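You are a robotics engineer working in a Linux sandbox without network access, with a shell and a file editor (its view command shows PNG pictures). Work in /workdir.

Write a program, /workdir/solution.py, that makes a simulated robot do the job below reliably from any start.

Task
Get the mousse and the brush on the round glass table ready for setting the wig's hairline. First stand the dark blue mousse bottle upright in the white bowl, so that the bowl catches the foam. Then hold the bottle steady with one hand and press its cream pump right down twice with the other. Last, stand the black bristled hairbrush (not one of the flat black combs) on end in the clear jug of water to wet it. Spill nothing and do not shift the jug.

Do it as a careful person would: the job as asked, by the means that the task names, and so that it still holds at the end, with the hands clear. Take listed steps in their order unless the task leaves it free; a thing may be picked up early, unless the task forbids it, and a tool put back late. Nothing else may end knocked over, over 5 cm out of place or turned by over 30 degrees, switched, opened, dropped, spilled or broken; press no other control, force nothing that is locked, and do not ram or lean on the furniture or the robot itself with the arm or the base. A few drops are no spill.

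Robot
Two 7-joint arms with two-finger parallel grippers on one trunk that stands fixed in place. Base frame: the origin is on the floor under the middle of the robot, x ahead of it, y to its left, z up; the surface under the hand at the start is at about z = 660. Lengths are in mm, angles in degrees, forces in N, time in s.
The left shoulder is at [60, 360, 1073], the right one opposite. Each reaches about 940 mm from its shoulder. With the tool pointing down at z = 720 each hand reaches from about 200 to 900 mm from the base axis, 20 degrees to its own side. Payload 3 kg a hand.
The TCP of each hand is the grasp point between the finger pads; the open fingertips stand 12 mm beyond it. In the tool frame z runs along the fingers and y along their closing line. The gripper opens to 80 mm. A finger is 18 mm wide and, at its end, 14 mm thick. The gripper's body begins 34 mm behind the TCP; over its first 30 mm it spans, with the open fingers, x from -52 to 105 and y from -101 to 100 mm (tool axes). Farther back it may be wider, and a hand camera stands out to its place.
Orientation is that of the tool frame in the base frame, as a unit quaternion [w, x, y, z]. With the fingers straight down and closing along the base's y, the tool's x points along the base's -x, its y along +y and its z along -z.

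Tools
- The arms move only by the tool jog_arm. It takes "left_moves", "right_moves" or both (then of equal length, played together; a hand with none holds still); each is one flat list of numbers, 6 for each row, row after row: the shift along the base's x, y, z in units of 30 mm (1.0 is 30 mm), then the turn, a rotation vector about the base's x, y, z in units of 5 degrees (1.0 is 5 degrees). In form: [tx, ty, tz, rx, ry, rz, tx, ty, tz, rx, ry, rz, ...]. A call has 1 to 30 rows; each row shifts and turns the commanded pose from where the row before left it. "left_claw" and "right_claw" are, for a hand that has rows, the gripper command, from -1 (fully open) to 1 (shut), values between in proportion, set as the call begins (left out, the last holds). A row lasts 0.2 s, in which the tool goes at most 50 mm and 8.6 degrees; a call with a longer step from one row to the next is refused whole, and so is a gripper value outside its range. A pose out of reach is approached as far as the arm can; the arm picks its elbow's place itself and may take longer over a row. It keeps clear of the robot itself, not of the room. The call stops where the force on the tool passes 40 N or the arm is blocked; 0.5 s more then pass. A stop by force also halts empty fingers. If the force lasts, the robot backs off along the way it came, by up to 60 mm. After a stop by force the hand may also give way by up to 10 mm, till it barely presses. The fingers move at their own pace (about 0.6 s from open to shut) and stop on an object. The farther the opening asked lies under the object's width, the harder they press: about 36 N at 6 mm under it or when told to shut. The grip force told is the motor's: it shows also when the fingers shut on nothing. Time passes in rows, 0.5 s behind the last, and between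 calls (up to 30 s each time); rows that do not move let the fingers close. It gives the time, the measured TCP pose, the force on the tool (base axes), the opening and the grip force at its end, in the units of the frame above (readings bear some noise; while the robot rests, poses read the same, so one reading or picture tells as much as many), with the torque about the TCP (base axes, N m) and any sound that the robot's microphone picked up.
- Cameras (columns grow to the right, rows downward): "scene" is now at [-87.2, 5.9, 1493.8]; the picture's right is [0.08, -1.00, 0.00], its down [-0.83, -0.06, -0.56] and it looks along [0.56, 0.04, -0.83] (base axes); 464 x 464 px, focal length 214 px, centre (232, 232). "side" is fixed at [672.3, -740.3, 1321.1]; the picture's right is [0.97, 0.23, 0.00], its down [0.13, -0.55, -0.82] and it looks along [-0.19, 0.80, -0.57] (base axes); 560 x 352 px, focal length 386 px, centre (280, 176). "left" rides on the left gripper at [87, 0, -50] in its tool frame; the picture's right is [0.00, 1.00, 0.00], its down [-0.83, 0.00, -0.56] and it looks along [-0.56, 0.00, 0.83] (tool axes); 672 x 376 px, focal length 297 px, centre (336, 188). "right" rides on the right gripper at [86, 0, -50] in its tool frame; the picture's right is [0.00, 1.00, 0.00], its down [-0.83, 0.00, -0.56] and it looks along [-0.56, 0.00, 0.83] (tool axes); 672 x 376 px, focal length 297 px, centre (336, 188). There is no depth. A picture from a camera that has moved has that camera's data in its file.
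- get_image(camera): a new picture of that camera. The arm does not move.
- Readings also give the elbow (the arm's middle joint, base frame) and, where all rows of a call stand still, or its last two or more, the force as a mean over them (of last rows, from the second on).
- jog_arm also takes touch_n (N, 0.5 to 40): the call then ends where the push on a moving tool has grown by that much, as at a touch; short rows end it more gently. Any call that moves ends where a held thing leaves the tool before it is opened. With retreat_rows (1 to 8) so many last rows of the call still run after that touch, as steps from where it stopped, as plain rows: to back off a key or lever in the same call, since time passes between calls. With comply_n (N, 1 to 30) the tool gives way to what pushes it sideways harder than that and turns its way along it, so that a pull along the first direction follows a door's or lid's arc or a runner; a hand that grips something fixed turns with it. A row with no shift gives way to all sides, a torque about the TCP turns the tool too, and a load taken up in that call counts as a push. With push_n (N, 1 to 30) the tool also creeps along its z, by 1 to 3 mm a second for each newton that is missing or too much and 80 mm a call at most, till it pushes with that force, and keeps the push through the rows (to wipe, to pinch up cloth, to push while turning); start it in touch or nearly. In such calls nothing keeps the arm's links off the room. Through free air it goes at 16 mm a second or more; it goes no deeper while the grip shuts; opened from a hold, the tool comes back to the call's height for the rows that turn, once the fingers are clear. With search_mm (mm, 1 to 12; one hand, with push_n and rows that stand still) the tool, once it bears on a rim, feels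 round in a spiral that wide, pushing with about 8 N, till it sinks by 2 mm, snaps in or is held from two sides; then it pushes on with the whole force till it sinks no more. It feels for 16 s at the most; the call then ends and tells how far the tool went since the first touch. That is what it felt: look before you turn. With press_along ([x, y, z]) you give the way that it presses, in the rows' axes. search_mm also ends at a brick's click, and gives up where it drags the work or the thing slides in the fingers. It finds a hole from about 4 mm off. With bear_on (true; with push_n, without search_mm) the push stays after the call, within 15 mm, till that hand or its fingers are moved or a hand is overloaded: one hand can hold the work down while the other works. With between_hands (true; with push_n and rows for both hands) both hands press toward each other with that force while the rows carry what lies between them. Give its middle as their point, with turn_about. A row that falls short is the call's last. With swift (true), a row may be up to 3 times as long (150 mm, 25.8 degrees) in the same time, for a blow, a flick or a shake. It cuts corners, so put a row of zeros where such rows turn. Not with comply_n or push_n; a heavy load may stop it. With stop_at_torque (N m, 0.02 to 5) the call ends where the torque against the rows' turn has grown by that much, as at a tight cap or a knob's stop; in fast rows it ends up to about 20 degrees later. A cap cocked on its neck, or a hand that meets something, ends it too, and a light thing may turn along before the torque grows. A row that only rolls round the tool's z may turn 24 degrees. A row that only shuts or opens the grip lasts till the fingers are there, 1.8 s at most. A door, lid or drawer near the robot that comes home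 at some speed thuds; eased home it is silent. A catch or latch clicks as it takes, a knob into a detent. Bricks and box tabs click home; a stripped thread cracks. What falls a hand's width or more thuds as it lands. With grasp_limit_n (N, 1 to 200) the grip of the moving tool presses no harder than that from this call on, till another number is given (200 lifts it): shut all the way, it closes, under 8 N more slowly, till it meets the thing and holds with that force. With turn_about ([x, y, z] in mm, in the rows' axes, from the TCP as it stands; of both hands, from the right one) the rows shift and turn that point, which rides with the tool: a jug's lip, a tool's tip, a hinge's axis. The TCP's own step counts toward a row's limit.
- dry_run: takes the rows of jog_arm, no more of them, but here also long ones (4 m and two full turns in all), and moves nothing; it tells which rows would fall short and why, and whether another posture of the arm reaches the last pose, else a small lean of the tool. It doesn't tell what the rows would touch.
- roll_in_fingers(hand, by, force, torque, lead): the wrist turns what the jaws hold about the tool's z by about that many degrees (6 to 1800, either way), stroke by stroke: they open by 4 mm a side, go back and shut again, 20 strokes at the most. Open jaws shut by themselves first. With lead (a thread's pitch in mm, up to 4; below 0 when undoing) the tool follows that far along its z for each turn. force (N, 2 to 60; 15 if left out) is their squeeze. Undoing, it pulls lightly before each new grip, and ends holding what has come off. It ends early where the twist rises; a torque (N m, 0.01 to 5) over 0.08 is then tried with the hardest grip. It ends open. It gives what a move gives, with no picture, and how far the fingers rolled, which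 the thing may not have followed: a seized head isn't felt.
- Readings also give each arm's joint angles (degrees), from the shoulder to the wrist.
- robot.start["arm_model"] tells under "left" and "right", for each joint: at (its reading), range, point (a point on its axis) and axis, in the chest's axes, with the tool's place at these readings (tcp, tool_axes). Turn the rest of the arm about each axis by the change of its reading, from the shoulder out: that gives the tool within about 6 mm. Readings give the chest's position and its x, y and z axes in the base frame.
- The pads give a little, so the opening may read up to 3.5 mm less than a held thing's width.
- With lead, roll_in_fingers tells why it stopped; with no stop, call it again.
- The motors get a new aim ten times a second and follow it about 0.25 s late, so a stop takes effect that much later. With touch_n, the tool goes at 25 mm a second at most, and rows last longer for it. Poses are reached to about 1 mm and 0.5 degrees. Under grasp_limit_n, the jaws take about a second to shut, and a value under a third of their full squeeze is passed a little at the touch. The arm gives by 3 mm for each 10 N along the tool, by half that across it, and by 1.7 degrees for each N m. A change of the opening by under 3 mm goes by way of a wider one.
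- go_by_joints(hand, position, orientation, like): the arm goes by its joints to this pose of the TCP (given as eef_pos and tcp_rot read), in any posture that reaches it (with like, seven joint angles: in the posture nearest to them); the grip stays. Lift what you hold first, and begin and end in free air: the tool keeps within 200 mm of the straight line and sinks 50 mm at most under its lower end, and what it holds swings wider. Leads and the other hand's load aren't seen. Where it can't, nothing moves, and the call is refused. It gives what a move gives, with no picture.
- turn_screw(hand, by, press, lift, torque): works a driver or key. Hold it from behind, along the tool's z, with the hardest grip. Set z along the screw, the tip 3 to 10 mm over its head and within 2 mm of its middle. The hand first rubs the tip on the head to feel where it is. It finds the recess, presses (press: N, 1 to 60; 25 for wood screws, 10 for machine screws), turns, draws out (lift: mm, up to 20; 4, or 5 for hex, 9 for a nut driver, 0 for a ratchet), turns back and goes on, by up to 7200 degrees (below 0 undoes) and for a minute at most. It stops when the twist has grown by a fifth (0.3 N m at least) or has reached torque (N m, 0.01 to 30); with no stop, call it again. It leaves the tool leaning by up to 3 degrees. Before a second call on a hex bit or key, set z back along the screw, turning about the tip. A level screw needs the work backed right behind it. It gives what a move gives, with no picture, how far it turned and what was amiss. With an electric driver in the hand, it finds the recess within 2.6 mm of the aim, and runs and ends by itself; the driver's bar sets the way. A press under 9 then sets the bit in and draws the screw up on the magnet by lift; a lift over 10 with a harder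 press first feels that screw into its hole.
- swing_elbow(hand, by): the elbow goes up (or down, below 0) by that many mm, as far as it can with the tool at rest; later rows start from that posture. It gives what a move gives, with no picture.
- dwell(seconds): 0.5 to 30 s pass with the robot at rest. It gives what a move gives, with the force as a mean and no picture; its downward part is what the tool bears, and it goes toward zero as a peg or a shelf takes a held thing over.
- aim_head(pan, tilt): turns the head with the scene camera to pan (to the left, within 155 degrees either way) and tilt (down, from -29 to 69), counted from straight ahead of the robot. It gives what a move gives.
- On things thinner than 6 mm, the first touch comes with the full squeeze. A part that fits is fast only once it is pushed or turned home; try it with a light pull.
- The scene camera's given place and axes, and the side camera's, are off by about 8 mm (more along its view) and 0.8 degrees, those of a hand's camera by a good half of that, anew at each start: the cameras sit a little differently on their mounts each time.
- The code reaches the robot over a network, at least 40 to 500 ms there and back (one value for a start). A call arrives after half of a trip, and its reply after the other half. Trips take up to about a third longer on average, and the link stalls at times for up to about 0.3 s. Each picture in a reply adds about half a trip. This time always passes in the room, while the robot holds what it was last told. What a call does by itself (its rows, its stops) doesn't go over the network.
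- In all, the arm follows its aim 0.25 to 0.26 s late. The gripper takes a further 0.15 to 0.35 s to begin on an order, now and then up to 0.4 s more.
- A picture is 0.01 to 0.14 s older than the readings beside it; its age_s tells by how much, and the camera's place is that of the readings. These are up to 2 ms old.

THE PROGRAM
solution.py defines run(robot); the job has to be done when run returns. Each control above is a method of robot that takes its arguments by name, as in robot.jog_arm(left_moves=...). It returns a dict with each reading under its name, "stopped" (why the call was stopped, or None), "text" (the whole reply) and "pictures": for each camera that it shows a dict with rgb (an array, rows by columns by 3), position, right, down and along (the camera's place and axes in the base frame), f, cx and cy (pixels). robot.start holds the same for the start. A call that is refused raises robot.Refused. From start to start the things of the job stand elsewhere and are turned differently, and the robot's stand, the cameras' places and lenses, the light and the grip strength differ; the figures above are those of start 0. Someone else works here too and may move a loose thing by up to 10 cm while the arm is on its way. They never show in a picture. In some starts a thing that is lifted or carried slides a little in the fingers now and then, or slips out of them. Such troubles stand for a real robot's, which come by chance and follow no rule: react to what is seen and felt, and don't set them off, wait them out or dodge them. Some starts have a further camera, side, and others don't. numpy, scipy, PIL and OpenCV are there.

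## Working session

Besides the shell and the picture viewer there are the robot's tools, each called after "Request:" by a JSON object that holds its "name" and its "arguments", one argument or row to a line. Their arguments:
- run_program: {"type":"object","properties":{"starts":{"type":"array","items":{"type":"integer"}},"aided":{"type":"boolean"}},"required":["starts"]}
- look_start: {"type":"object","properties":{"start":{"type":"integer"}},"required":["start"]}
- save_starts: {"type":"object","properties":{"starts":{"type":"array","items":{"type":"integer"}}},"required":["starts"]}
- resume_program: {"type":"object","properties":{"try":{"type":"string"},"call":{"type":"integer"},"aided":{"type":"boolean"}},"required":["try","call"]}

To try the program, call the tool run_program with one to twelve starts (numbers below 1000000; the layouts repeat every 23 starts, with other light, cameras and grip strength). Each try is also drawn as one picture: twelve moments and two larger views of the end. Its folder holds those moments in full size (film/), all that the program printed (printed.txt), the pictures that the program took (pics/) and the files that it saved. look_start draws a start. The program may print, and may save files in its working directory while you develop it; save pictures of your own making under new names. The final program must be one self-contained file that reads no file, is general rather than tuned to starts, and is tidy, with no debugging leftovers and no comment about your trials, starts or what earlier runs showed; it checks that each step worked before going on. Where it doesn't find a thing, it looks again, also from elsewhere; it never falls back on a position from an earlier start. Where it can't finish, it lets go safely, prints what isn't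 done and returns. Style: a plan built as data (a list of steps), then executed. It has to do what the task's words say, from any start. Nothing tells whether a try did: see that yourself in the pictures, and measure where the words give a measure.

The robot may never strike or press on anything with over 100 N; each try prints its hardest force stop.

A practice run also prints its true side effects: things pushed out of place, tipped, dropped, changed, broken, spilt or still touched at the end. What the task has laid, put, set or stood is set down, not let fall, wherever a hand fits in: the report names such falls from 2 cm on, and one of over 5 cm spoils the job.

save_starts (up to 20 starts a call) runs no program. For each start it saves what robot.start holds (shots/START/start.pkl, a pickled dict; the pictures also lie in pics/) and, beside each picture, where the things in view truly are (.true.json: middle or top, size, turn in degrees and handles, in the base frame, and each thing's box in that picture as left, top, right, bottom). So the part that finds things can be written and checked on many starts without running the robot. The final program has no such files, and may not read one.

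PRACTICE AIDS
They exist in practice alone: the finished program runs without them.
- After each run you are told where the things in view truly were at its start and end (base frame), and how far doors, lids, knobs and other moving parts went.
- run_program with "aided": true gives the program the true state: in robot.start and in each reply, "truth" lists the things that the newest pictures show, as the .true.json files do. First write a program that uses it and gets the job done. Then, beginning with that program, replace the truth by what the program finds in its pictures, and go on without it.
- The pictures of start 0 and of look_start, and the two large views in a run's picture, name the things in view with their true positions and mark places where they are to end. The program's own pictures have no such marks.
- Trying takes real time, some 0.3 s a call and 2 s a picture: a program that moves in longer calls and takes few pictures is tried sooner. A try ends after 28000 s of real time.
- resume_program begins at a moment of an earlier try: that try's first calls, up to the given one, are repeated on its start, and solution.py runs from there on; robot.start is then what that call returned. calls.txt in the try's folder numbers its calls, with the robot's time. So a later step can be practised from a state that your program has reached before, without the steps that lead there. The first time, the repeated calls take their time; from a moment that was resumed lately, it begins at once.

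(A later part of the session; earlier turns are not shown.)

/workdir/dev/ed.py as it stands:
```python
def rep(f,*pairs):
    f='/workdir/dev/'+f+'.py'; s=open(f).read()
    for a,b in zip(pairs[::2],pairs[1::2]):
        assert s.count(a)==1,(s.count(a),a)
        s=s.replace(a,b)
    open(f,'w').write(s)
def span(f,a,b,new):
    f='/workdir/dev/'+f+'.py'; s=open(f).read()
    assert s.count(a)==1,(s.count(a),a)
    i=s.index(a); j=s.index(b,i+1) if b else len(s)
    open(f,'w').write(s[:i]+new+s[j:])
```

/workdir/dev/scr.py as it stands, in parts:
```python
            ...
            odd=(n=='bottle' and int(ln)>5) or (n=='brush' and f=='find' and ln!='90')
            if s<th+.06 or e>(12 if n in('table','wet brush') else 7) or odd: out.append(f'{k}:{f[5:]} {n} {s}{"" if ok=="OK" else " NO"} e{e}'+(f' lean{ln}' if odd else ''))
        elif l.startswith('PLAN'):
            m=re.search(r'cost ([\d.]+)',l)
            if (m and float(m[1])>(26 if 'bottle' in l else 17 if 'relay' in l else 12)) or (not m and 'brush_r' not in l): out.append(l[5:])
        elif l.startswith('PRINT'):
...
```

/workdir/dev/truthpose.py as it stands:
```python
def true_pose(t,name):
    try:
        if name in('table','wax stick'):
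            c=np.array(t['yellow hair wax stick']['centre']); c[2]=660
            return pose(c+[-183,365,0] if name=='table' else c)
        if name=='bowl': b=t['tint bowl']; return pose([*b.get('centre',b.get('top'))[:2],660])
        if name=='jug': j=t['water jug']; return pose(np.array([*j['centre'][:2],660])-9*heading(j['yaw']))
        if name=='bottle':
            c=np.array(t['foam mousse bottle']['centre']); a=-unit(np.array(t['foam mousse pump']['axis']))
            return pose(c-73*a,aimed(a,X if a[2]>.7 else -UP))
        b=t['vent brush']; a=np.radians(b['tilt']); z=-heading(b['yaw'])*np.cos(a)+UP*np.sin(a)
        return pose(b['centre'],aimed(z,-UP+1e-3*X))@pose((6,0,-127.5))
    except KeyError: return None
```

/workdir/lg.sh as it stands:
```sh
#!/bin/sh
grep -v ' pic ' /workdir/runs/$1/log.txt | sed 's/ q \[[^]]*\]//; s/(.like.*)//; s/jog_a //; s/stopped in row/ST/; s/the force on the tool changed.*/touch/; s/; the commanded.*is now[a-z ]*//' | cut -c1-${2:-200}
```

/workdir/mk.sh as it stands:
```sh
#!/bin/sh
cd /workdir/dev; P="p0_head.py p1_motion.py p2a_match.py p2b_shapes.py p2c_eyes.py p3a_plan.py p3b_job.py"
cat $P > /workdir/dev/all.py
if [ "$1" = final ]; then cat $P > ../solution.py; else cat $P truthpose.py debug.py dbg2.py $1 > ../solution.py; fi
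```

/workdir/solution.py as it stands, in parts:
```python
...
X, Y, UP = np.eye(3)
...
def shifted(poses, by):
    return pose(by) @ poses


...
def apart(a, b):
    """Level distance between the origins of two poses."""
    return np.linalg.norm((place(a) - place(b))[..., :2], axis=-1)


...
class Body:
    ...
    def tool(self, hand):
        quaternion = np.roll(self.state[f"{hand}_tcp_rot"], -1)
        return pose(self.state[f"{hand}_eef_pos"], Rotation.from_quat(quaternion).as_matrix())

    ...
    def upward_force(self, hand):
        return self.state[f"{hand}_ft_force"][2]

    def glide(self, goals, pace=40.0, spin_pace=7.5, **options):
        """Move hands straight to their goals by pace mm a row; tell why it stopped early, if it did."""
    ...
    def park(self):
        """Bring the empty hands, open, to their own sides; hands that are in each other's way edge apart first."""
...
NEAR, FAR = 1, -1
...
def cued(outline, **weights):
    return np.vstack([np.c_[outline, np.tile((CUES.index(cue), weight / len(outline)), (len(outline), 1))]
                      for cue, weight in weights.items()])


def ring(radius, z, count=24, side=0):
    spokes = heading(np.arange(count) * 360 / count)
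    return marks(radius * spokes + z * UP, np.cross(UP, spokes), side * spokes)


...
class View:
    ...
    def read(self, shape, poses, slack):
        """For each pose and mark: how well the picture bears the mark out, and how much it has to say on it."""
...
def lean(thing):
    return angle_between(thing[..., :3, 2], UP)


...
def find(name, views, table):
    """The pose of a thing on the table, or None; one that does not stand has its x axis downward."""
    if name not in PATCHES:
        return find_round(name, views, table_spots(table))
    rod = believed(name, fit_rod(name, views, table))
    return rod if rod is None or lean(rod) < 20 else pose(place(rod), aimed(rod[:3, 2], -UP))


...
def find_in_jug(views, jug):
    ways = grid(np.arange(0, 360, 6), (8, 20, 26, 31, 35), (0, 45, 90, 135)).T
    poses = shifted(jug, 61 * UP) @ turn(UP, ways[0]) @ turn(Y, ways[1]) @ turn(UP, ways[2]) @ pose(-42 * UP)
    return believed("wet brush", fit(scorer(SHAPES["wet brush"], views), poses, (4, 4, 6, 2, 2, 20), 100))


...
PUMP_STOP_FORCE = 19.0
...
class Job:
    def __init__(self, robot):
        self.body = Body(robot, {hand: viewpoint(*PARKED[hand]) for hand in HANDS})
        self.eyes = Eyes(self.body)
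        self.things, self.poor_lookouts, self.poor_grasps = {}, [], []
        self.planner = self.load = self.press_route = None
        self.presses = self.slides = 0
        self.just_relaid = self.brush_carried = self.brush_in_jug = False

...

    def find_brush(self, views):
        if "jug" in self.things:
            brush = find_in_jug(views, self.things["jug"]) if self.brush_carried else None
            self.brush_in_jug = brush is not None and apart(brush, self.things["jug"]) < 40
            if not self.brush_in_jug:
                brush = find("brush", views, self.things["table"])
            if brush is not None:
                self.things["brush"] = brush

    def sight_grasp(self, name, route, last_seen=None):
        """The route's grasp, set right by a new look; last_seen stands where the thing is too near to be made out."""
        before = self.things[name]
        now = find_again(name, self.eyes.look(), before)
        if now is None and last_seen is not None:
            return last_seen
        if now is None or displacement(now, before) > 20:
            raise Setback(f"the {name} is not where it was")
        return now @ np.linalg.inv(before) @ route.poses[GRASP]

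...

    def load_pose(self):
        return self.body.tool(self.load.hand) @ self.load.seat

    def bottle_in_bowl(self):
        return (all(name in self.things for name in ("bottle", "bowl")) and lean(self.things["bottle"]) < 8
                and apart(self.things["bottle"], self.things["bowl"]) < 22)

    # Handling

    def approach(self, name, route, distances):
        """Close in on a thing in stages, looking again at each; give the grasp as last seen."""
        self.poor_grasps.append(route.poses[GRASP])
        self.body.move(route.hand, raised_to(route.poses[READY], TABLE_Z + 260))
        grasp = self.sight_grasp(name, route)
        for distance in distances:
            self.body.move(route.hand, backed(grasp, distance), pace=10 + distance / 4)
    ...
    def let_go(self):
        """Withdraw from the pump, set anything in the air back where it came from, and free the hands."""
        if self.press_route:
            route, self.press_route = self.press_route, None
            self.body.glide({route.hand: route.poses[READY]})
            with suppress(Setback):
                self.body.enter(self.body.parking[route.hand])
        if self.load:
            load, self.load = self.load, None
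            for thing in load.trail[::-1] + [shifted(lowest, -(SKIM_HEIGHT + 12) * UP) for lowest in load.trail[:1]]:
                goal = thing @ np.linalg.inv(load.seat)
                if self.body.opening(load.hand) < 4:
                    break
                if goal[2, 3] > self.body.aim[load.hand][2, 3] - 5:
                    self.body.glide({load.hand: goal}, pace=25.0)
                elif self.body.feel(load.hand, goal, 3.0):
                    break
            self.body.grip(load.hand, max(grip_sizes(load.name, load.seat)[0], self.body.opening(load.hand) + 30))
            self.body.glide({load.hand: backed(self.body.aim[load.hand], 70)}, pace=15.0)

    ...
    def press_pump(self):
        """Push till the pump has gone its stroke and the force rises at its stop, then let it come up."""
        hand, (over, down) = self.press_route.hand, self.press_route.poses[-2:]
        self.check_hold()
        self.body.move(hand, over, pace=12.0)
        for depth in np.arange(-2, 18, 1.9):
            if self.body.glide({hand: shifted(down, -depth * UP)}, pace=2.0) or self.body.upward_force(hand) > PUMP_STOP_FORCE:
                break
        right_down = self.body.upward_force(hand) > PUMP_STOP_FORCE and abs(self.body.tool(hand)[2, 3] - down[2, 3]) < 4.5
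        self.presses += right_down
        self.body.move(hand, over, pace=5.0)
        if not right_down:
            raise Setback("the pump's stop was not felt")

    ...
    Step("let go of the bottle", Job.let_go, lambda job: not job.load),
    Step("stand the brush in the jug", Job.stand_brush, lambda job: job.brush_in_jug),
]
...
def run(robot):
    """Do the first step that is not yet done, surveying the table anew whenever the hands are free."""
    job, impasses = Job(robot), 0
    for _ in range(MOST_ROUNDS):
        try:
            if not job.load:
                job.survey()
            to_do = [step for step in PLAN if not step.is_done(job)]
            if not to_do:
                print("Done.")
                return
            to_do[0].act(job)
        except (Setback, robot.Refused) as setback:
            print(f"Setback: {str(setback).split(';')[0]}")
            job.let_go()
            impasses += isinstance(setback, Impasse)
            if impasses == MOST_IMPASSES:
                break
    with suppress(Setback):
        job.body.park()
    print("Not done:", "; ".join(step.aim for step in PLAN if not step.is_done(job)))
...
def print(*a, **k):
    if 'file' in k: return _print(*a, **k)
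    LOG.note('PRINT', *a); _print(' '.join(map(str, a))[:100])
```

Request:
{"name": "run_program", "arguments": {
  "starts": [100,101,102,103,104,105,106,107,108,109,110,111],
  "aided": true
}}

```text
start 100: the program ran to its end; ended at 495 s after 273 calls; force stops 0; side effects: none; picture: runs/020_start100/film.png
truly, at the start (base frame, mm): foam mousse bottle middle [726.0, 10.0, 733.0], turned 159.0 degrees; tint bowl top [347.0, 1.0, 664.0], turned -124.0 degrees; foam mousse pump middle [726.0, 12.0, 821.0], slid to -0.0 (shut 0.0, open 13.0); vent brush middle [687.0, -122.0, 671.0], turned 148.0 degrees; water jug middle [790.0, 200.0, 717.0], turned -104.0 degrees; yellow stick wax middle [777.0, -127.0, 760.0], slid to 8.0 (shut 0.0, open 8.0); yellow hair wax stick middle [777.0, -127.0, 718.0], turned 68.0 degrees
truly, at the end (base frame, mm): foam mousse bottle middle [344.0, 3.0, 737.0], turned -180.0 degrees; tint bowl top [347.0, 1.0, 664.0], turned -124.0 degrees; foam mousse pump middle [344.0, 4.0, 825.0], slid to -0.0 (shut 0.0, open 13.0); vent brush middle [802.0, 170.0, 797.0], turned 103.0 degrees; water jug middle [790.0, 200.0, 717.0], turned -104.0 degrees; wide-tooth comb middle [590.0, 493.0, 663.0], turned -180.0 degrees
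truly, parts that move: foam mousse pump slides from 0 (shut) to 13 (open) mm: -0 at the start, -0 to 13 on the way, -0 at the end; yellow stick wax slides from 0 (shut) to 8 (open) mm: 8 at the start, 8 to 8 on the way, 8 at the end; yellow wax stick twist base turns from 0 (shut) to 540 (open) degrees: 540 at the start, 540 to 540 on the way, 540 at the end
Setback: the bottle is not firmly in the fingers
Setback: the bottle is not firmly in the fingers
Done.

start 101: the program ran to its end; ended at 319 s after 188 calls; force stops 0; side effects: none; picture: runs/020_start101/film.png
truly, at the start (base frame, mm): foam mousse bottle middle [527.0, -37.0, 733.0], turned -105.0 degrees; tint bowl top [318.0, 76.0, 664.0], turned 48.0 degrees; foam mousse pump middle [526.0, -37.0, 821.0], slid to -0.0 (shut 0.0, open 13.0); vent brush middle [587.0, -213.0, 671.0], turned -161.0 degrees; water jug middle [820.0, 204.0, 717.0], turned -95.0 degrees; yellow stick wax middle [777.0, -178.0, 760.0], slid to 8.0 (shut 0.0, open 8.0); yellow hair wax stick middle [777.0, -178.0, 718.0], turned 68.0 degrees; yellow wax stick twist base middle [777.0, -178.0, 666.0], turned to 540.0 degrees (shut 0.0, open 540.0); tint bowl middle [318.0, 76.0, 689.0], turned 48.0 degrees; wide-tooth comb middle [590.0, 443.0, 663.0], turned 180.0 degrees
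truly, at the end (base frame, mm): foam mousse bottle middle [321.0, 76.0, 737.0], turned -120.0 degrees; tint bowl top [318.0, 76.0, 664.0], turned 48.0 degrees; foam mousse pump middle [320.0, 77.0, 825.0], slid to -0.0 (shut 0.0, open 13.0); vent brush middle [839.0, 256.0, 795.0], turned -116.0 degrees; water jug middle [820.0, 204.0, 717.0], turned -95.0 degrees; wide-tooth comb middle [590.0, 443.0, 663.0], turned 180.0 degrees
truly, parts that move: foam mousse pump slides from 0 (shut) to 13 (open) mm: -0 at the start, -0 to 13 on the way, -0 at the end; yellow stick wax slides from 0 (shut) to 8 (open) mm: 8 at the start, 8 to 8 on the way, 8 at the end; yellow wax stick twist base turns from 0 (shut) to 540 (open) degrees: 540 at the start, 540 to 540 on the way, 540 at the end
Done.

start 102: the program ran to its end; ended at 345 s after 210 calls; force stops 0; side effects: none; picture: runs/020_start102/film.png
truly, at the start (base frame, mm): foam mousse bottle middle [586.0, 72.0, 733.0], turned -32.0 degrees; tint bowl top [346.0, 202.0, 664.0], turned 1.0 degrees; foam mousse pump middle [585.0, 71.0, 821.0], slid to -0.0 (shut 0.0, open 13.0); vent brush middle [637.0, -122.0, 671.0], turned 148.0 degrees; water jug middle [562.0, 216.0, 717.0], turned 149.0 degrees; yellow stick wax middle [727.0, -127.0, 760.0], slid to 8.0 (shut 0.0, open 8.0); yellow hair wax stick middle [727.0, -127.0, 718.0], turned 68.0 degrees; yellow wax stick twist base middle [727.0, -127.0, 666.0], turned to 540.0 degrees (shut 0.0, open 540.0); hair lock middle [976.0, 250.0, 873.0]; hair lock middle [984.0, 274.0, 873.0]; hair lock middle [978.0, 225.0, 873.0]; lace wig middle [1058.0, 239.0, 1018.0], turned 83.0 degrees; hair lock middle [1002.0, 294.0,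 871.0]; hair lock middle [991.0, 202.0, 872.0]
truly, at the end (base frame, mm): foam mousse bottle middle [348.0, 202.0, 737.0], turned -18.0 degrees; tint bowl top [346.0, 202.0, 664.0], turned 0.0 degrees; foam mousse pump middle [347.0, 201.0, 825.0], slid to -0.0 (shut 0.0, open 13.0); vent brush middle [598.0, 241.0, 797.0], turned -135.0 degrees; water jug middle [562.0, 217.0, 717.0], turned 149.0 degrees; wide-tooth comb middle [540.0, 493.0, 663.0], turned -180.0 degrees
truly, parts that move: foam mousse pump slides from 0 (shut) to 13 (open) mm: -0 at the start, -0 to 13 on the way, -0 at the end; yellow stick wax slides from 0 (shut) to 8 (open) mm: 8 at the start, 8 to 8 on the way, 8 at the end; yellow wax stick twist base turns from 0 (shut) to 540 (open) degrees: 540 at the start, 540 to 540 on the way, 540 at the end
Setback: the brush is not where it was
Done.

start 103: the program ran to its end; ended at 435 s after 256 calls; force stops 0; side effects: none; picture: runs/020_start103/film.png
truly, at the start (base frame, mm): foam mousse bottle middle [699.0, 42.0, 733.0], turned 110.0 degrees; tint bowl top [372.0, -39.0, 664.0], turned -179.0 degrees; foam mousse pump middle [700.0, 43.0, 821.0], slid to -0.0 (shut 0.0, open 13.0); vent brush middle [687.0, -122.0, 671.0], turned 148.0 degrees; water jug middle [711.0, 201.0, 717.0], turned -40.0 degrees; yellow stick wax middle [777.0, -127.0, 760.0], slid to 8.0 (shut 0.0, open 8.0); yellow hair wax stick middle [777.0, -127.0, 718.0], turned 68.0 degrees; yellow wax stick twist base middle [777.0, -127.0, 666.0], turned to 540.0 degrees (shut 0.0, open 540.0)
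truly, at the end (base frame, mm): foam mousse bottle middle [373.0, -37.0, 737.0], turned 154.0 degrees; tint bowl top [372.0, -39.0, 664.0], turned -179.0 degrees; foam mousse pump middle [374.0, -36.0, 825.0], slid to -0.0 (shut 0.0, open 13.0); vent brush middle [716.0, 247.0, 798.0], turned -107.0 degrees; water jug middle [711.0, 201.0, 717.0], turned -40.0 degrees; wide-tooth comb middle [590.0, 493.0, 663.0], turned -180.0 degrees
truly, parts that move: foam mousse pump slides from 0 (shut) to 13 (open) mm: -0 at the start, -0 to 13 on the way, -0 at the end; yellow stick wax slides from 0 (shut) to 8 (open) mm: 8 at the start, 8 to 8 on the way, 8 at the end; yellow wax stick twist base turns from 0 (shut) to 540 (open) degrees: 540 at the start, 540 to 540 on the way, 540 at the end
Setback: the brush is not where it was
Done.

start 104: the program ran to its end; ended at 423 s after 223 calls; force stops 0; side effects: none; picture: runs/020_start104/film.png
truly, at the start (base frame, mm): foam mousse bottle middle [680.0, 16.0, 733.0], turned 82.0 degrees; tint bowl top [426.0, -132.0, 664.0], turned -81.0 degrees; foam mousse pump middle [681.0, 16.0, 821.0], slid to -0.0 (shut 0.0, open 13.0); vent brush middle [637.0, -122.0, 671.0], turned 148.0 degrees; water jug middle [434.0, 213.0, 717.0], turned 165.0 degrees; yellow stick wax middle [727.0, -127.0, 760.0], slid to 8.0 (shut 0.0, open 8.0); yellow hair wax stick middle [727.0, -127.0, 718.0], turned 68.0 degrees; tint bowl middle [426.0, -132.0, 689.0], turned -81.0 degrees; yellow wax stick twist base middle [727.0, -127.0, 666.0], turned to 540.0 degrees (shut 0.0, open 540.0)
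truly, at the end (base frame, mm): foam mousse bottle middle [422.0, -127.0, 737.0], turned 51.0 degrees; tint bowl top [426.0, -132.0, 664.0], turned -81.0 degrees; foam mousse pump middle [423.0, -128.0, 825.0], slid to -0.0 (shut 0.0, open 13.0); vent brush middle [463.0, 245.0, 798.0], turned -121.0 degrees; water jug middle [434.0, 213.0, 717.0], turned 165.0 degrees; wide-tooth comb middle [540.0, 493.0, 663.0], turned -180.0 degrees
truly, parts that move: foam mousse pump slides from 0 (shut) to 13 (open) mm: -0 at the start, -0 to 13 on the way, -0 at the end; yellow stick wax slides from 0 (shut) to 8 (open) mm: 8 at the start, 8 to 8 on the way, 8 at the end; yellow wax stick twist base turns from 0 (shut) to 540 (open) degrees: 540 at the start, 540 to 540 on the way, 540 at the end
Setback: the brush is not firmly in the fingers
Setback: the brush is not firmly in the fingers
Done.

start 105: the program ran to its end; ended at 308 s after 189 calls; force stops 0; side effects: none; picture: runs/020_start105/film.png
truly, at the start (base frame, mm): foam mousse bottle middle [425.0, -81.0, 733.0], turned 134.0 degrees; tint bowl top [369.0, 113.0, 664.0], turned 135.0 degrees; foam mousse pump middle [426.0, -80.0, 821.0], slid to -0.0 (shut 0.0, open 13.0); vent brush middle [687.0, -172.0, 671.0], turned 148.0 degrees; water jug middle [715.0, 131.0, 717.0], turned -137.0 degrees
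truly, at the end (base frame, mm): foam mousse bottle middle [368.0, 110.0, 737.0], turned 134.0 degrees; tint bowl top [369.0, 113.0, 664.0], turned 135.0 degrees; foam mousse pump middle [369.0, 111.0, 825.0], slid to -0.0 (shut 0.0, open 13.0); vent brush middle [711.0, 98.0, 798.0], turned 72.0 degrees; water jug middle [715.0, 131.0, 717.0], turned -137.0 degrees; wide-tooth comb middle [590.0, 443.0, 663.0], turned -180.0 degrees
truly, parts that move: foam mousse pump slides from 0 (shut) to 13 (open) mm: -0 at the start, -0 to 13 on the way, -0 at the end; yellow stick wax slides from 0 (shut) to 8 (open) mm: 8 at the start, 8 to 8 on the way, 8 at the end; yellow wax stick twist base turns from 0 (shut) to 540 (open) degrees: 540 at the start, 540 to 540 on the way, 540 at the end
Done.

start 106: the program ran to its end; ended at 502 s after 268 calls; force stops 0; side effects: none; picture: runs/020_start106/film.png
truly, at the start (base frame, mm): foam mousse bottle middle [560.0, -7.0, 733.0], turned 87.0 degrees; tint bowl top [298.0, -74.0, 664.0], turned -17.0 degrees; foam mousse pump middle [561.0, -7.0, 821.0], slid to -0.0 (shut 0.0, open 13.0); vent brush middle [687.0, -272.0, 671.0], turned 148.0 degrees; water jug middle [745.0, 182.0, 717.0], turned -129.0 degrees; yellow stick wax middle [777.0, -278.0, 760.0], slid to 8.0 (shut 0.0, open 8.0); wide-tooth comb middle [590.0, 343.0, 663.0], turned 180.0 degrees; yellow hair wax stick middle [777.0, -278.0, 718.0], turned 68.0 degrees
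truly, at the end (base frame, mm): foam mousse bottle middle [297.0, -72.0, 737.0], turned 147.0 degrees; tint bowl top [298.0, -74.0, 664.0], turned -17.0 degrees; foam mousse pump middle [297.0, -70.0, 825.0], slid to -0.0 (shut 0.0, open 13.0); vent brush middle [770.0, 230.0, 793.0], turned -112.0 degrees; water jug middle [745.0, 182.0, 717.0], turned -129.0 degrees; wide-tooth comb middle [590.0, 343.0, 663.0], turned 180.0 degrees; yellow stick wax middle [777.0, -278.0, 760.0], slid to 8.0 (shut 0.0, open 8.0)
truly, parts that move: foam mousse pump slides from 0 (shut) to 13 (open) mm: -0 at the start, -0 to 13 on the way, -0 at the end; yellow stick wax slides from 0 (shut) to 8 (open) mm: 8 at the start, 8 to 8 on the way, 8 at the end; yellow wax stick twist base turns from 0 (shut) to 540 (open) degrees: 540 at the start, 540 to 540 on the way, 540 at the end
Setback: stopped in row 6 (left hand): the held thing left the tool
Setback: the brush is not firmly in the fingers
Done.

start 107: the program ran to its end; ended at 311 s after 187 calls; force stops 0; side effects: none; picture: runs/020_start107/film.png
truly, at the start (base frame, mm): foam mousse bottle middle [491.0, -53.0, 733.0], turned -141.0 degrees; tint bowl top [378.0, 153.0, 664.0], turned 176.0 degrees; foam mousse pump middle [490.0, -52.0, 821.0], slid to -0.0 (shut 0.0, open 13.0); vent brush middle [655.0, -54.0, 671.0], turned 95.0 degrees; water jug middle [529.0, 238.0, 717.0], turned -93.0 degrees; yellow stick wax middle [777.0, -77.0, 760.0], slid to 8.0 (shut 0.0, open 8.0); yellow hair wax stick middle [777.0, -77.0, 718.0], turned 68.0 degrees; tint bowl middle [378.0, 153.0, 689.0], turned 176.0 degrees; yellow wax stick twist base middle [777.0, -77.0, 666.0],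 turned to 540.0 degrees (shut 0.0, open 540.0)
truly, at the end (base frame, mm): foam mousse bottle middle [378.0, 154.0, 737.0], turned -141.0 degrees; tint bowl top [378.0, 153.0, 664.0], turned 176.0 degrees; foam mousse pump middle [377.0, 155.0, 825.0], slid to -0.0 (shut 0.0, open 13.0); vent brush middle [530.0, 206.0, 798.0], turned 90.0 degrees; water jug middle [529.0, 238.0, 717.0], turned -93.0 degrees; wide-tooth comb middle [590.0, 543.0, 663.0], turned -180.0 degrees
truly, parts that move: foam mousse pump slides from 0 (shut) to 13 (open) mm: -0 at the start, -0 to 13 on the way, -0 at the end; yellow stick wax slides from 0 (shut) to 8 (open) mm: 8 at the start, 8 to 8 on the way, 8 at the end; yellow wax stick twist base turns from 0 (shut) to 540 (open) degrees: 540 at the start, 540 to 540 on the way, 540 at the end
Done.

start 108: the program ran to its end; ended at 284 s after 154 calls; force stops 0; side effects: none; picture: runs/020_start108/film.png
truly, at the start (base frame, mm): foam mousse bottle middle [563.0, 183.0, 733.0], turned 97.0 degrees; tint bowl top [327.0, -49.0, 664.0], turned -73.0 degrees; foam mousse pump middle [564.0, 183.0, 821.0], slid to -0.0 (shut 0.0, open 13.0); vent brush middle [487.0, -58.0, 671.0], turned 97.0 degrees; water jug middle [633.0, 84.0, 717.0], turned -171.0 degrees; yellow stick wax middle [727.0, -127.0, 760.0], slid to 8.0 (shut 0.0, open 8.0); wide-tooth comb middle [540.0, 493.0, 663.0], turned -180.0 degrees; yellow hair wax stick middle [727.0, -127.0, 718.0], turned 68.0 degrees; tint bowl middle [327.0, -49.0, 689.0], turned -73.0 degrees; hair lock middle [976.0, 250.0, 873.0]; hair lock middle [984.0, 274.0, 873.0]; hair lock middle [978.0, 225.0, 873.0]; hair lock middle [1002.0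, 294.0, 871.0]
truly, at the end (base frame, mm): foam mousse bottle middle [328.0, -49.0, 737.0], turned 52.0 degrees; tint bowl top [327.0, -49.0, 664.0], turned -73.0 degrees; foam mousse pump middle [329.0, -50.0, 825.0], slid to -0.0 (shut 0.0, open 13.0); vent brush middle [689.0, 77.0, 797.0], turned 167.0 degrees; water jug middle [633.0, 84.0, 717.0], turned -171.0 degrees; wide-tooth comb middle [540.0, 493.0, 663.0], turned -180.0 degrees
truly, parts that move: foam mousse pump slides from 0 (shut) to 13 (open) mm: -0 at the start, -0 to 13 on the way, -0 at the end; yellow stick wax slides from 0 (shut) to 8 (open) mm: 8 at the start, 8 to 8 on the way, 8 at the end; yellow wax stick twist base turns from 0 (shut) to 540 (open) degrees: 540 at the start, 540 to 540 on the way, 540 at the end
Done.

start 109: the program ran to its end; ended at 301 s after 154 calls; force stops 0; side effects: none; picture: runs/020_start109/film.png
truly, at the start (base frame, mm): foam mousse bottle middle [620.0, 252.0, 733.0], turned 63.0 degrees; tint bowl top [358.0, 66.0, 664.0], turned -180.0 degrees; foam mousse pump middle [621.0, 251.0, 821.0], slid to -0.0 (shut 0.0, open 13.0); vent brush middle [540.0, -83.0, 671.0], turned -173.0 degrees; water jug middle [771.0, 237.0, 717.0], turned 177.0 degrees; tint bowl middle [358.0, 66.0, 689.0], turned -180.0 degrees
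truly, at the end (base frame, mm): foam mousse bottle middle [359.0, 64.0, 737.0], turned -12.0 degrees; tint bowl top [358.0, 66.0, 664.0], turned -180.0 degrees; foam mousse pump middle [358.0, 62.0, 825.0], slid to -0.0 (shut 0.0, open 13.0); vent brush middle [790.0, 276.0, 797.0], turned -102.0 degrees; water jug middle [772.0, 237.0, 717.0], turned 176.0 degrees; wide-tooth comb middle [590.0, 543.0, 663.0], turned 180.0 degrees
truly, parts that move: foam mousse pump slides from 0 (shut) to 13 (open) mm: -0 at the start, -0 to 13 on the way, -0 at the end; yellow stick wax slides from 0 (shut) to 8 (open) mm: 8 at the start, 8 to 8 on the way, 8 at the end; yellow wax stick twist base turns from 0 (shut) to 540 (open) degrees: 540 at the start, 540 to 540 on the way, 540 at the end
Done.

start 110: the program ran to its end; ended at 370 s after 220 calls; force stops 0; side effects: none; picture: runs/020_start110/film.png
truly, at the start (base frame, mm): foam mousse bottle middle [480.0, -83.0, 733.0], turned 104.0 degrees; tint bowl top [391.0, 70.0, 664.0], turned 9.0 degrees; foam mousse pump middle [481.0, -82.0, 821.0], slid to -0.0 (shut 0.0, open 13.0); vent brush middle [687.0, -122.0, 671.0], turned 148.0 degrees; water jug middle [868.0, 256.0, 717.0], turned -133.0 degrees; yellow stick wax middle [777.0, -127.0, 760.0], slid to 8.0 (shut 0.0, open 8.0); hair lock middle [1026.0, 250.0, 873.0]; hair lock middle [1028.0, 225.0, 873.0]; hair lock middle [1034.0, 274.0, 873.0]; lace wig middle [1108.0, 239.0, 1018.0], turned 83.0 degrees; hair lock middle [1041.0, 202.0, 872.0]
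truly, at the end (base frame, mm): foam mousse bottle middle [392.0, 73.0, 737.0], turned 147.0 degrees; tint bowl top [391.0, 70.0, 664.0], turned 9.0 degrees; foam mousse pump middle [393.0, 74.0, 825.0], slid to -0.0 (shut 0.0, open 13.0); vent brush middle [914.0, 288.0, 794.0], turned -151.0 degrees; water jug middle [868.0, 256.0, 717.0], turned -133.0 degrees; wide-tooth comb middle [590.0, 493.0, 663.0], turned -180.0 degrees
truly, parts that move: foam mousse pump slides from 0 (shut) to 13 (open) mm: -0 at the start, -0 to 13 on the way, -0 at the end; yellow stick wax slides from 0 (shut) to 8 (open) mm: 8 at the start, 8 to 8 on the way, 8 at the end; yellow wax stick twist base turns from 0 (shut) to 540 (open) degrees: 540 at the start, 540 to 540 on the way, 540 at the end
Setback: the bottle is not firmly in the fingers
Done.

start 111: the program ran to its end; ended at 402 s after 215 calls; force stops 0; side effects: none; picture: runs/020_start111/film.png
truly, at the start (base frame, mm): foam mousse bottle middle [576.0, 17.0, 733.0], turned 14.0 degrees; tint bowl top [334.0, 152.0, 664.0], turned 36.0 degrees; foam mousse pump middle [576.0, 16.0, 821.0], slid to -0.0 (shut 0.0, open 13.0); vent brush middle [637.0, -122.0, 671.0], turned 148.0 degrees; water jug middle [608.0, 151.0, 717.0], turned 40.0 degrees; yellow stick wax middle [727.0, -128.0, 760.0], slid to 8.0 (shut 0.0, open 8.0); yellow hair wax stick middle [727.0, -128.0, 718.0], turned 68.0 degrees; yellow wax stick twist base middle [727.0, -128.0, 666.0], turned to 540.0 degrees (shut 0.0, open 540.0)
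truly, at the end (base frame, mm): foam mousse bottle middle [336.0, 153.0, 737.0], turned 14.0 degrees; tint bowl top [334.0, 152.0, 664.0], turned 36.0 degrees; foam mousse pump middle [337.0, 152.0, 825.0], slid to -0.0 (shut 0.0, open 13.0); vent brush middle [570.0, 114.0, 797.0], turned 46.0 degrees; water jug middle [608.0, 151.0, 717.0], turned 40.0 degrees; wide-tooth comb middle [540.0, 493.0, 663.0], turned 180.0 degrees
truly, parts that move: foam mousse pump slides from 0 (shut) to 13 (open) mm: -0 at the start, -0 to 13 on the way, -0 at the end; yellow stick wax slides from 0 (shut) to 8 (open) mm: 8 at the start, 8 to 8 on the way, 8 at the end; yellow wax stick twist base turns from 0 (shut) to 540 (open) degrees: 540 at the start, 540 to 540 on the way, 540 at the end
Setback: the brush is not where it was
Done.
```

```bash
cd /workdir && sed -i "s/e>(12 if n in('table','wet brush') else 7)/e>(12 if n in('table','wet brush') or (n,f)==('brush','find_held') else 7)/; s/17 if 'relay' in l else 12/17 if 'relay' in l else 25 if 'look' in l else 12/" dev/scr.py && python3 dev/scr.py 020
```

```text
020_start100 | 
   31 l 71.5 [727.8, 11.3, 790.1] F [-0.2, 0.3, -2.0] op 47.0 20.8 -> Setback: the bottle is not firmly in the fingers
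  ; 
   69 l 144.2 [703.6, 9.5, 790.3] F [0.7, 0.9, 0.3] op 47.1 20.8 -> Setback: the bottle is not firmly in the fingers
  ; 191:again brush 0.3 e2; 194:again brush 0.27 e3; 246:held brush 0.19 e13
020_start101 | 
020_start102 | 108:again brush 0.37 e41; 
   106 l 176.6 [600.2, -98.8, 756.3] F [-0.5, 0.1, -0.2] op 80.1 0.1 -> Setback: the brush is not where it was
  
020_start103 | 151:again brush 0.38 e67; 
   152 l 258.4 [538.9, 67.3, 709.0] F [-0.3, -0.2, -0.4] op 79.7 0.0 -> Setback: the brush is not where it was
  ; brush_routes left opt 0 cost 15.8 0.7s
020_start104 | 117:again brush 0.2 NO e5; 
   121 r 236.1 [556.1, 26.2, 824.8] F [0.8, 0.4, -0.8] op 0.1 24.8 -> Setback: the brush is not firmly in the fingers
  ; 
   157 l 300.2 [617.7, 109.2, 704.7] F [-0.3, -0.4, 0.3] op 0.1 23.0 -> Setback: the brush is not firmly in the fingers
  ; 173:in_jug wet brush 0.09 NO e315
020_start105 | 110:again brush 0.23 NO e1; 116:again brush 0.26 e2; 189:in_jug wet brush 0.39 e11
020_start106 | 28:again bottle 0.23 e4; 111:again brush 0.22 NO e1; 164:held brush 0.2 e11; 
   165 l 300.7 [619.7, 95.4, 993.1] F [-0.2, -0.1, -0.4] op 0.1 31.4 -> Setback: stopped in row 6 (left hand): the held thing left the tool
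  ; 181:in_jug wet brush 0.12 NO e464; 219:in_jug wet brush 0.12 NO e303; 
   252 l 478.5 [756.8, 211.6, 898.6] F [0.6, -0.1, -0.5] op 0.1 30.6 -> Setback: the brush is not firmly in the fingers
  
020_start107 | 161:held brush 0.38 e13
020_start108 | 
020_start109 | 
020_start110 | 28:again bottle 0.19 e4; 
   31 l 67.0 [478.2, -79.0, 791.1] F [0.2, 0.8, -2.6] op 46.9 38.3 -> Setback: the bottle is not firmly in the fingers
  ; 72:held bottle 0.31 e12; 150:again brush 0.25 e1; lookouts none 1.0s; 220:in_jug wet brush 0.39 e3
020_start111 | 13: brush 0.4 e3; 28:again bottle 0.23 e7; 117:again brush 0.29 e2; 
   149 l 286.0 [378.4, -60.1, 708.9] F [-0.5, 0.0, -0.2] op 79.4 0.0 -> Setback: the brush is not where it was
  
```

View /workdir/runs/020_start106/film.png

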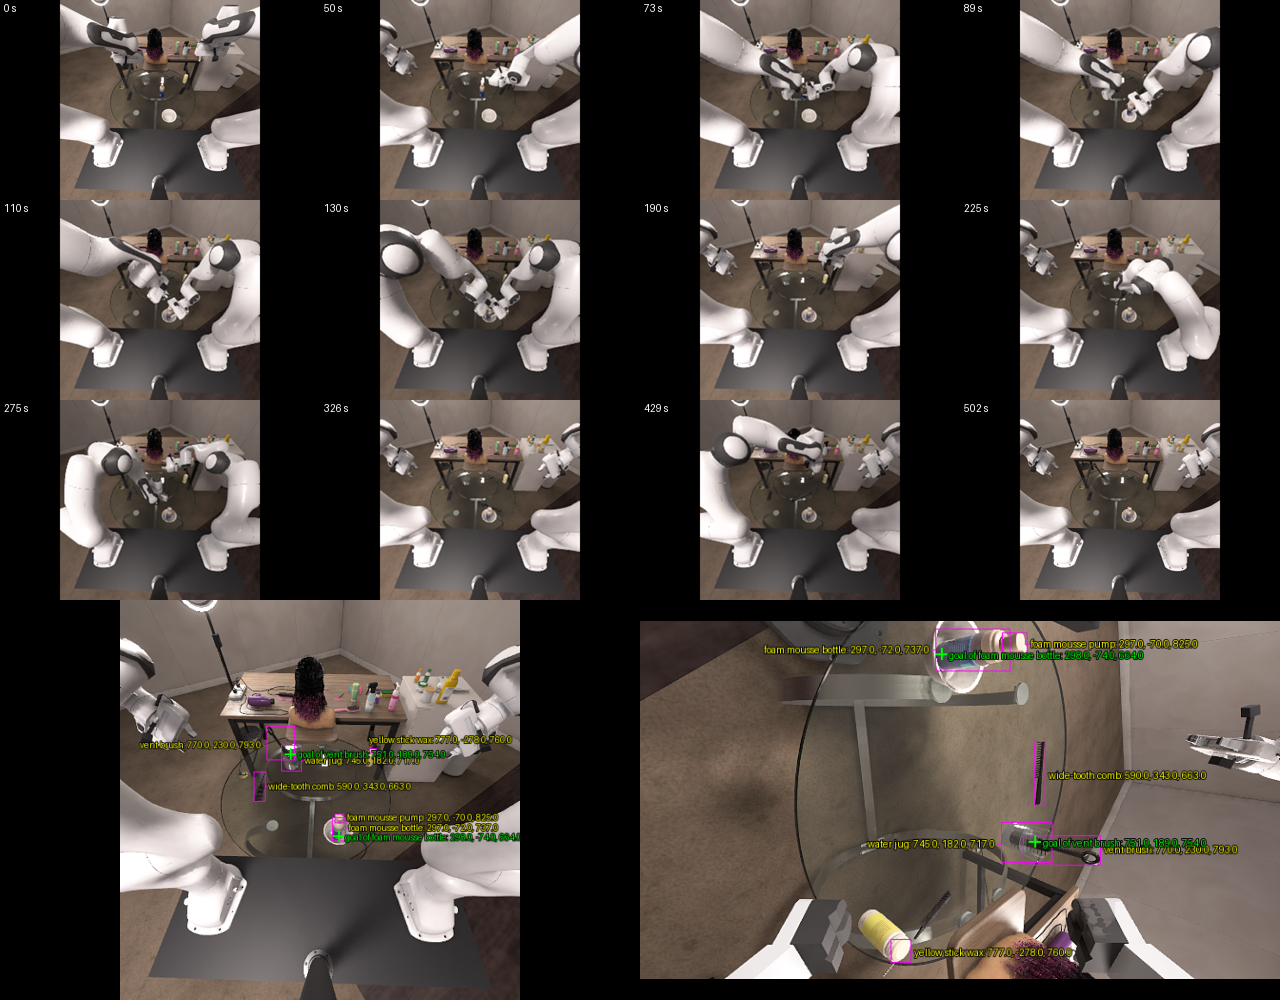

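```bash
cd /workdir/dev && python3 - <<'E'
exec(open('ed.py').read())
span('p3b_job','    def find_brush','    def sight_grasp','''    def find_brush(self, views):
        if "jug" not in self.things:
            return
        brush = find_in_jug(views, self.things["jug"]) if self.brush_carried else None
        if brush is None:
            brush = find("brush", views, self.things["table"])
        if brush is not None:
            self.things["brush"] = brush

''')
span('p3b_job','    def bottle_in_bowl','    # Handling','''    def stands_in(self, name, vessel, most_lean, most_offset):
        thing, vessel = self.things.get(name), self.things.get(vessel)
        return (thing is not None and vessel is not None
                and lean(thing) < most_lean and apart(thing, vessel) < most_offset)

    def bottle_in_bowl(self):
        return self.stands_in("bottle", "bowl", 8, 22)

    def brush_in_jug(self):
        return self.stands_in("brush", "jug", 45, 45)

''')
rep('p3b_job','self.brush_carried = self.brush_in_jug = False','self.brush_carried = False','lambda job: job.brush_in_jug)','Job.brush_in_jug)')
E
cd ..; ./mk.sh final; awk 'length>120 {print FNR": "$0}' solution.py; python3 -m pyflakes solution.py 2>&1 | head; python3 - <<'E'
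import ast,re,collections
s=open('/workdir/solution.py').read(); t=ast.parse(s)
names=[n.name for n in ast.walk(t) if isinstance(n,(ast.FunctionDef,ast.ClassDef))]
top=[x.id for n in t.body if isinstance(n,ast.Assign) for g in n.targets for x in ast.walk(g) if isinstance(x,ast.Name)]
imps=[a.asname or a.name for n in t.body if isinstance(n,(ast.Import,ast.ImportFrom)) for a in n.names]
print([n for n in names+top+imps if len(re.findall(r'\b'+n+r'\b',s))<2], [n for n,c in collections.Counter(names+top).items() if c>1], len(s.splitlines()))
E
```

```text
614:     "jug": [cued(ring(47, 113), line=1.5), cued(ring(41, 53, side=NEAR), tint=2), cued(ring(41, 53, side=FAR), step=1.2),
1025:         """Routes to where the idle hand's camera sees the vessel and what is brought to it, away from shunned places."""
1340:             if self.body.glide({hand: shifted(down, -depth * UP)}, pace=2.0) or self.body.upward_force(hand) > PUMP_STOP_FORCE:
1342:         right_down = self.body.upward_force(hand) > PUMP_STOP_FORCE and abs(self.body.tool(hand)[2, 3] - down[2, 3]) < 4.5
python3.13: No module named pyflakes
['run', 'OVERHEAD'] ['__init__', 'balls'] 1392
```

```bash
cd /workdir/dev && python3 - <<'E'
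exec(open('ed.py').read())
rep('p2b_shapes','''    "jug": [cued(ring(47, 113), line=1.5), cued(ring(41, 53, side=NEAR), tint=2), cued(ring(41, 53, side=FAR), step=1.2),
            cued(ring(40, 1, side=NEAR), step=1.3, tint=4.8, line=0.7),
''','''    "jug": [cued(ring(47, 113), line=1.5), cued(ring(41, 53, side=NEAR), tint=2),
            cued(ring(41, 53, side=FAR), step=1.2), cued(ring(40, 1, side=NEAR), step=1.3, tint=4.8, line=0.7),
''')
rep('p3a_plan',"sees the vessel and what is brought to it, away from shunned places.","sees the vessel and its load, away from the shunned places.")
span('p3b_job','        for depth in np.arange(-2','        self.presses += right_down','''        for depth in np.arange(-2, 18, 1.9):
            stopped = self.body.glide({hand: shifted(down, -depth * UP)}, pace=2.0)
            at_stop = self.body.upward_force(hand) > PUMP_STOP_FORCE
            if stopped or at_stop:
                break
        right_down = at_stop and abs(self.body.tool(hand)[2, 3] - down[2, 3]) < 4.5
''')
rep('p3b_job','''    with suppress(Setback):
        job.body.park()
''','''    job.let_go()
    with suppress(Setback):
        job.body.park()
''')
E
cd ..; ./mk.sh final; awk 'length>120 {print FNR": "$0}' solution.py; python3 -c "exec(open('solution.py').read())"; for r in runs/020*; do grep -E 'op 0\.[0-9] ' $r/log.txt | awk -F'[][]' '{split($2,p,", ");split($4,f,", "); if(f[3]>19) printf "%s/%s ",p[3],f[3]}'; done; echo; cat runs/020_start106/printed.txt; ./lg.sh 020_start106 100 | grep -E '^25[0-5] '
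```

```text
838.0/24.8 837.9/24.5 837.9/20.6 838.0/24.5 837.9/21.2 837.9/24.8 838.0/20.8 837.9/21.7 838.0/20.2 838.0/19.1 838.1/23.7 838.0/23.0 837.9/24.4 838.0/21.3 838.0/20.3 838.0/20.6 838.1/21.2 837.9/27.6 837.7/23.7 838.1/20.1 837.9/24.4 837.9/19.4 838.1/25.0 837.9/27.1 
Setback: stopped in row 6 (left hand): the held thing left the tool
Setback: the brush is not firmly in the fingers
Done.
251 l 474.4 [757.3, 212.7, 978.4] F [0.3, -0.5, -0.8] op 21.1 40.6   
252 l 478.5 [756.8, 211.6, 898.6] F [0.6, -0.1, -0.5] op 0.1 30.6  ST 18 (left hand): the held thing
253 l 480.2 [756.8, 211.8, 898.8] F [-0.7, -0.7, -0.1] op 55.4 0.0   
254 l 481.9 [738.7, 147.6, 916.6] F [-0.1, 0.1, -0.1] op 55.4 0.0   
255 l 483.0 [739.3, 147.4, 990.8] F [0.4, -0.3, -0.7] op 55.4 0.1   
```

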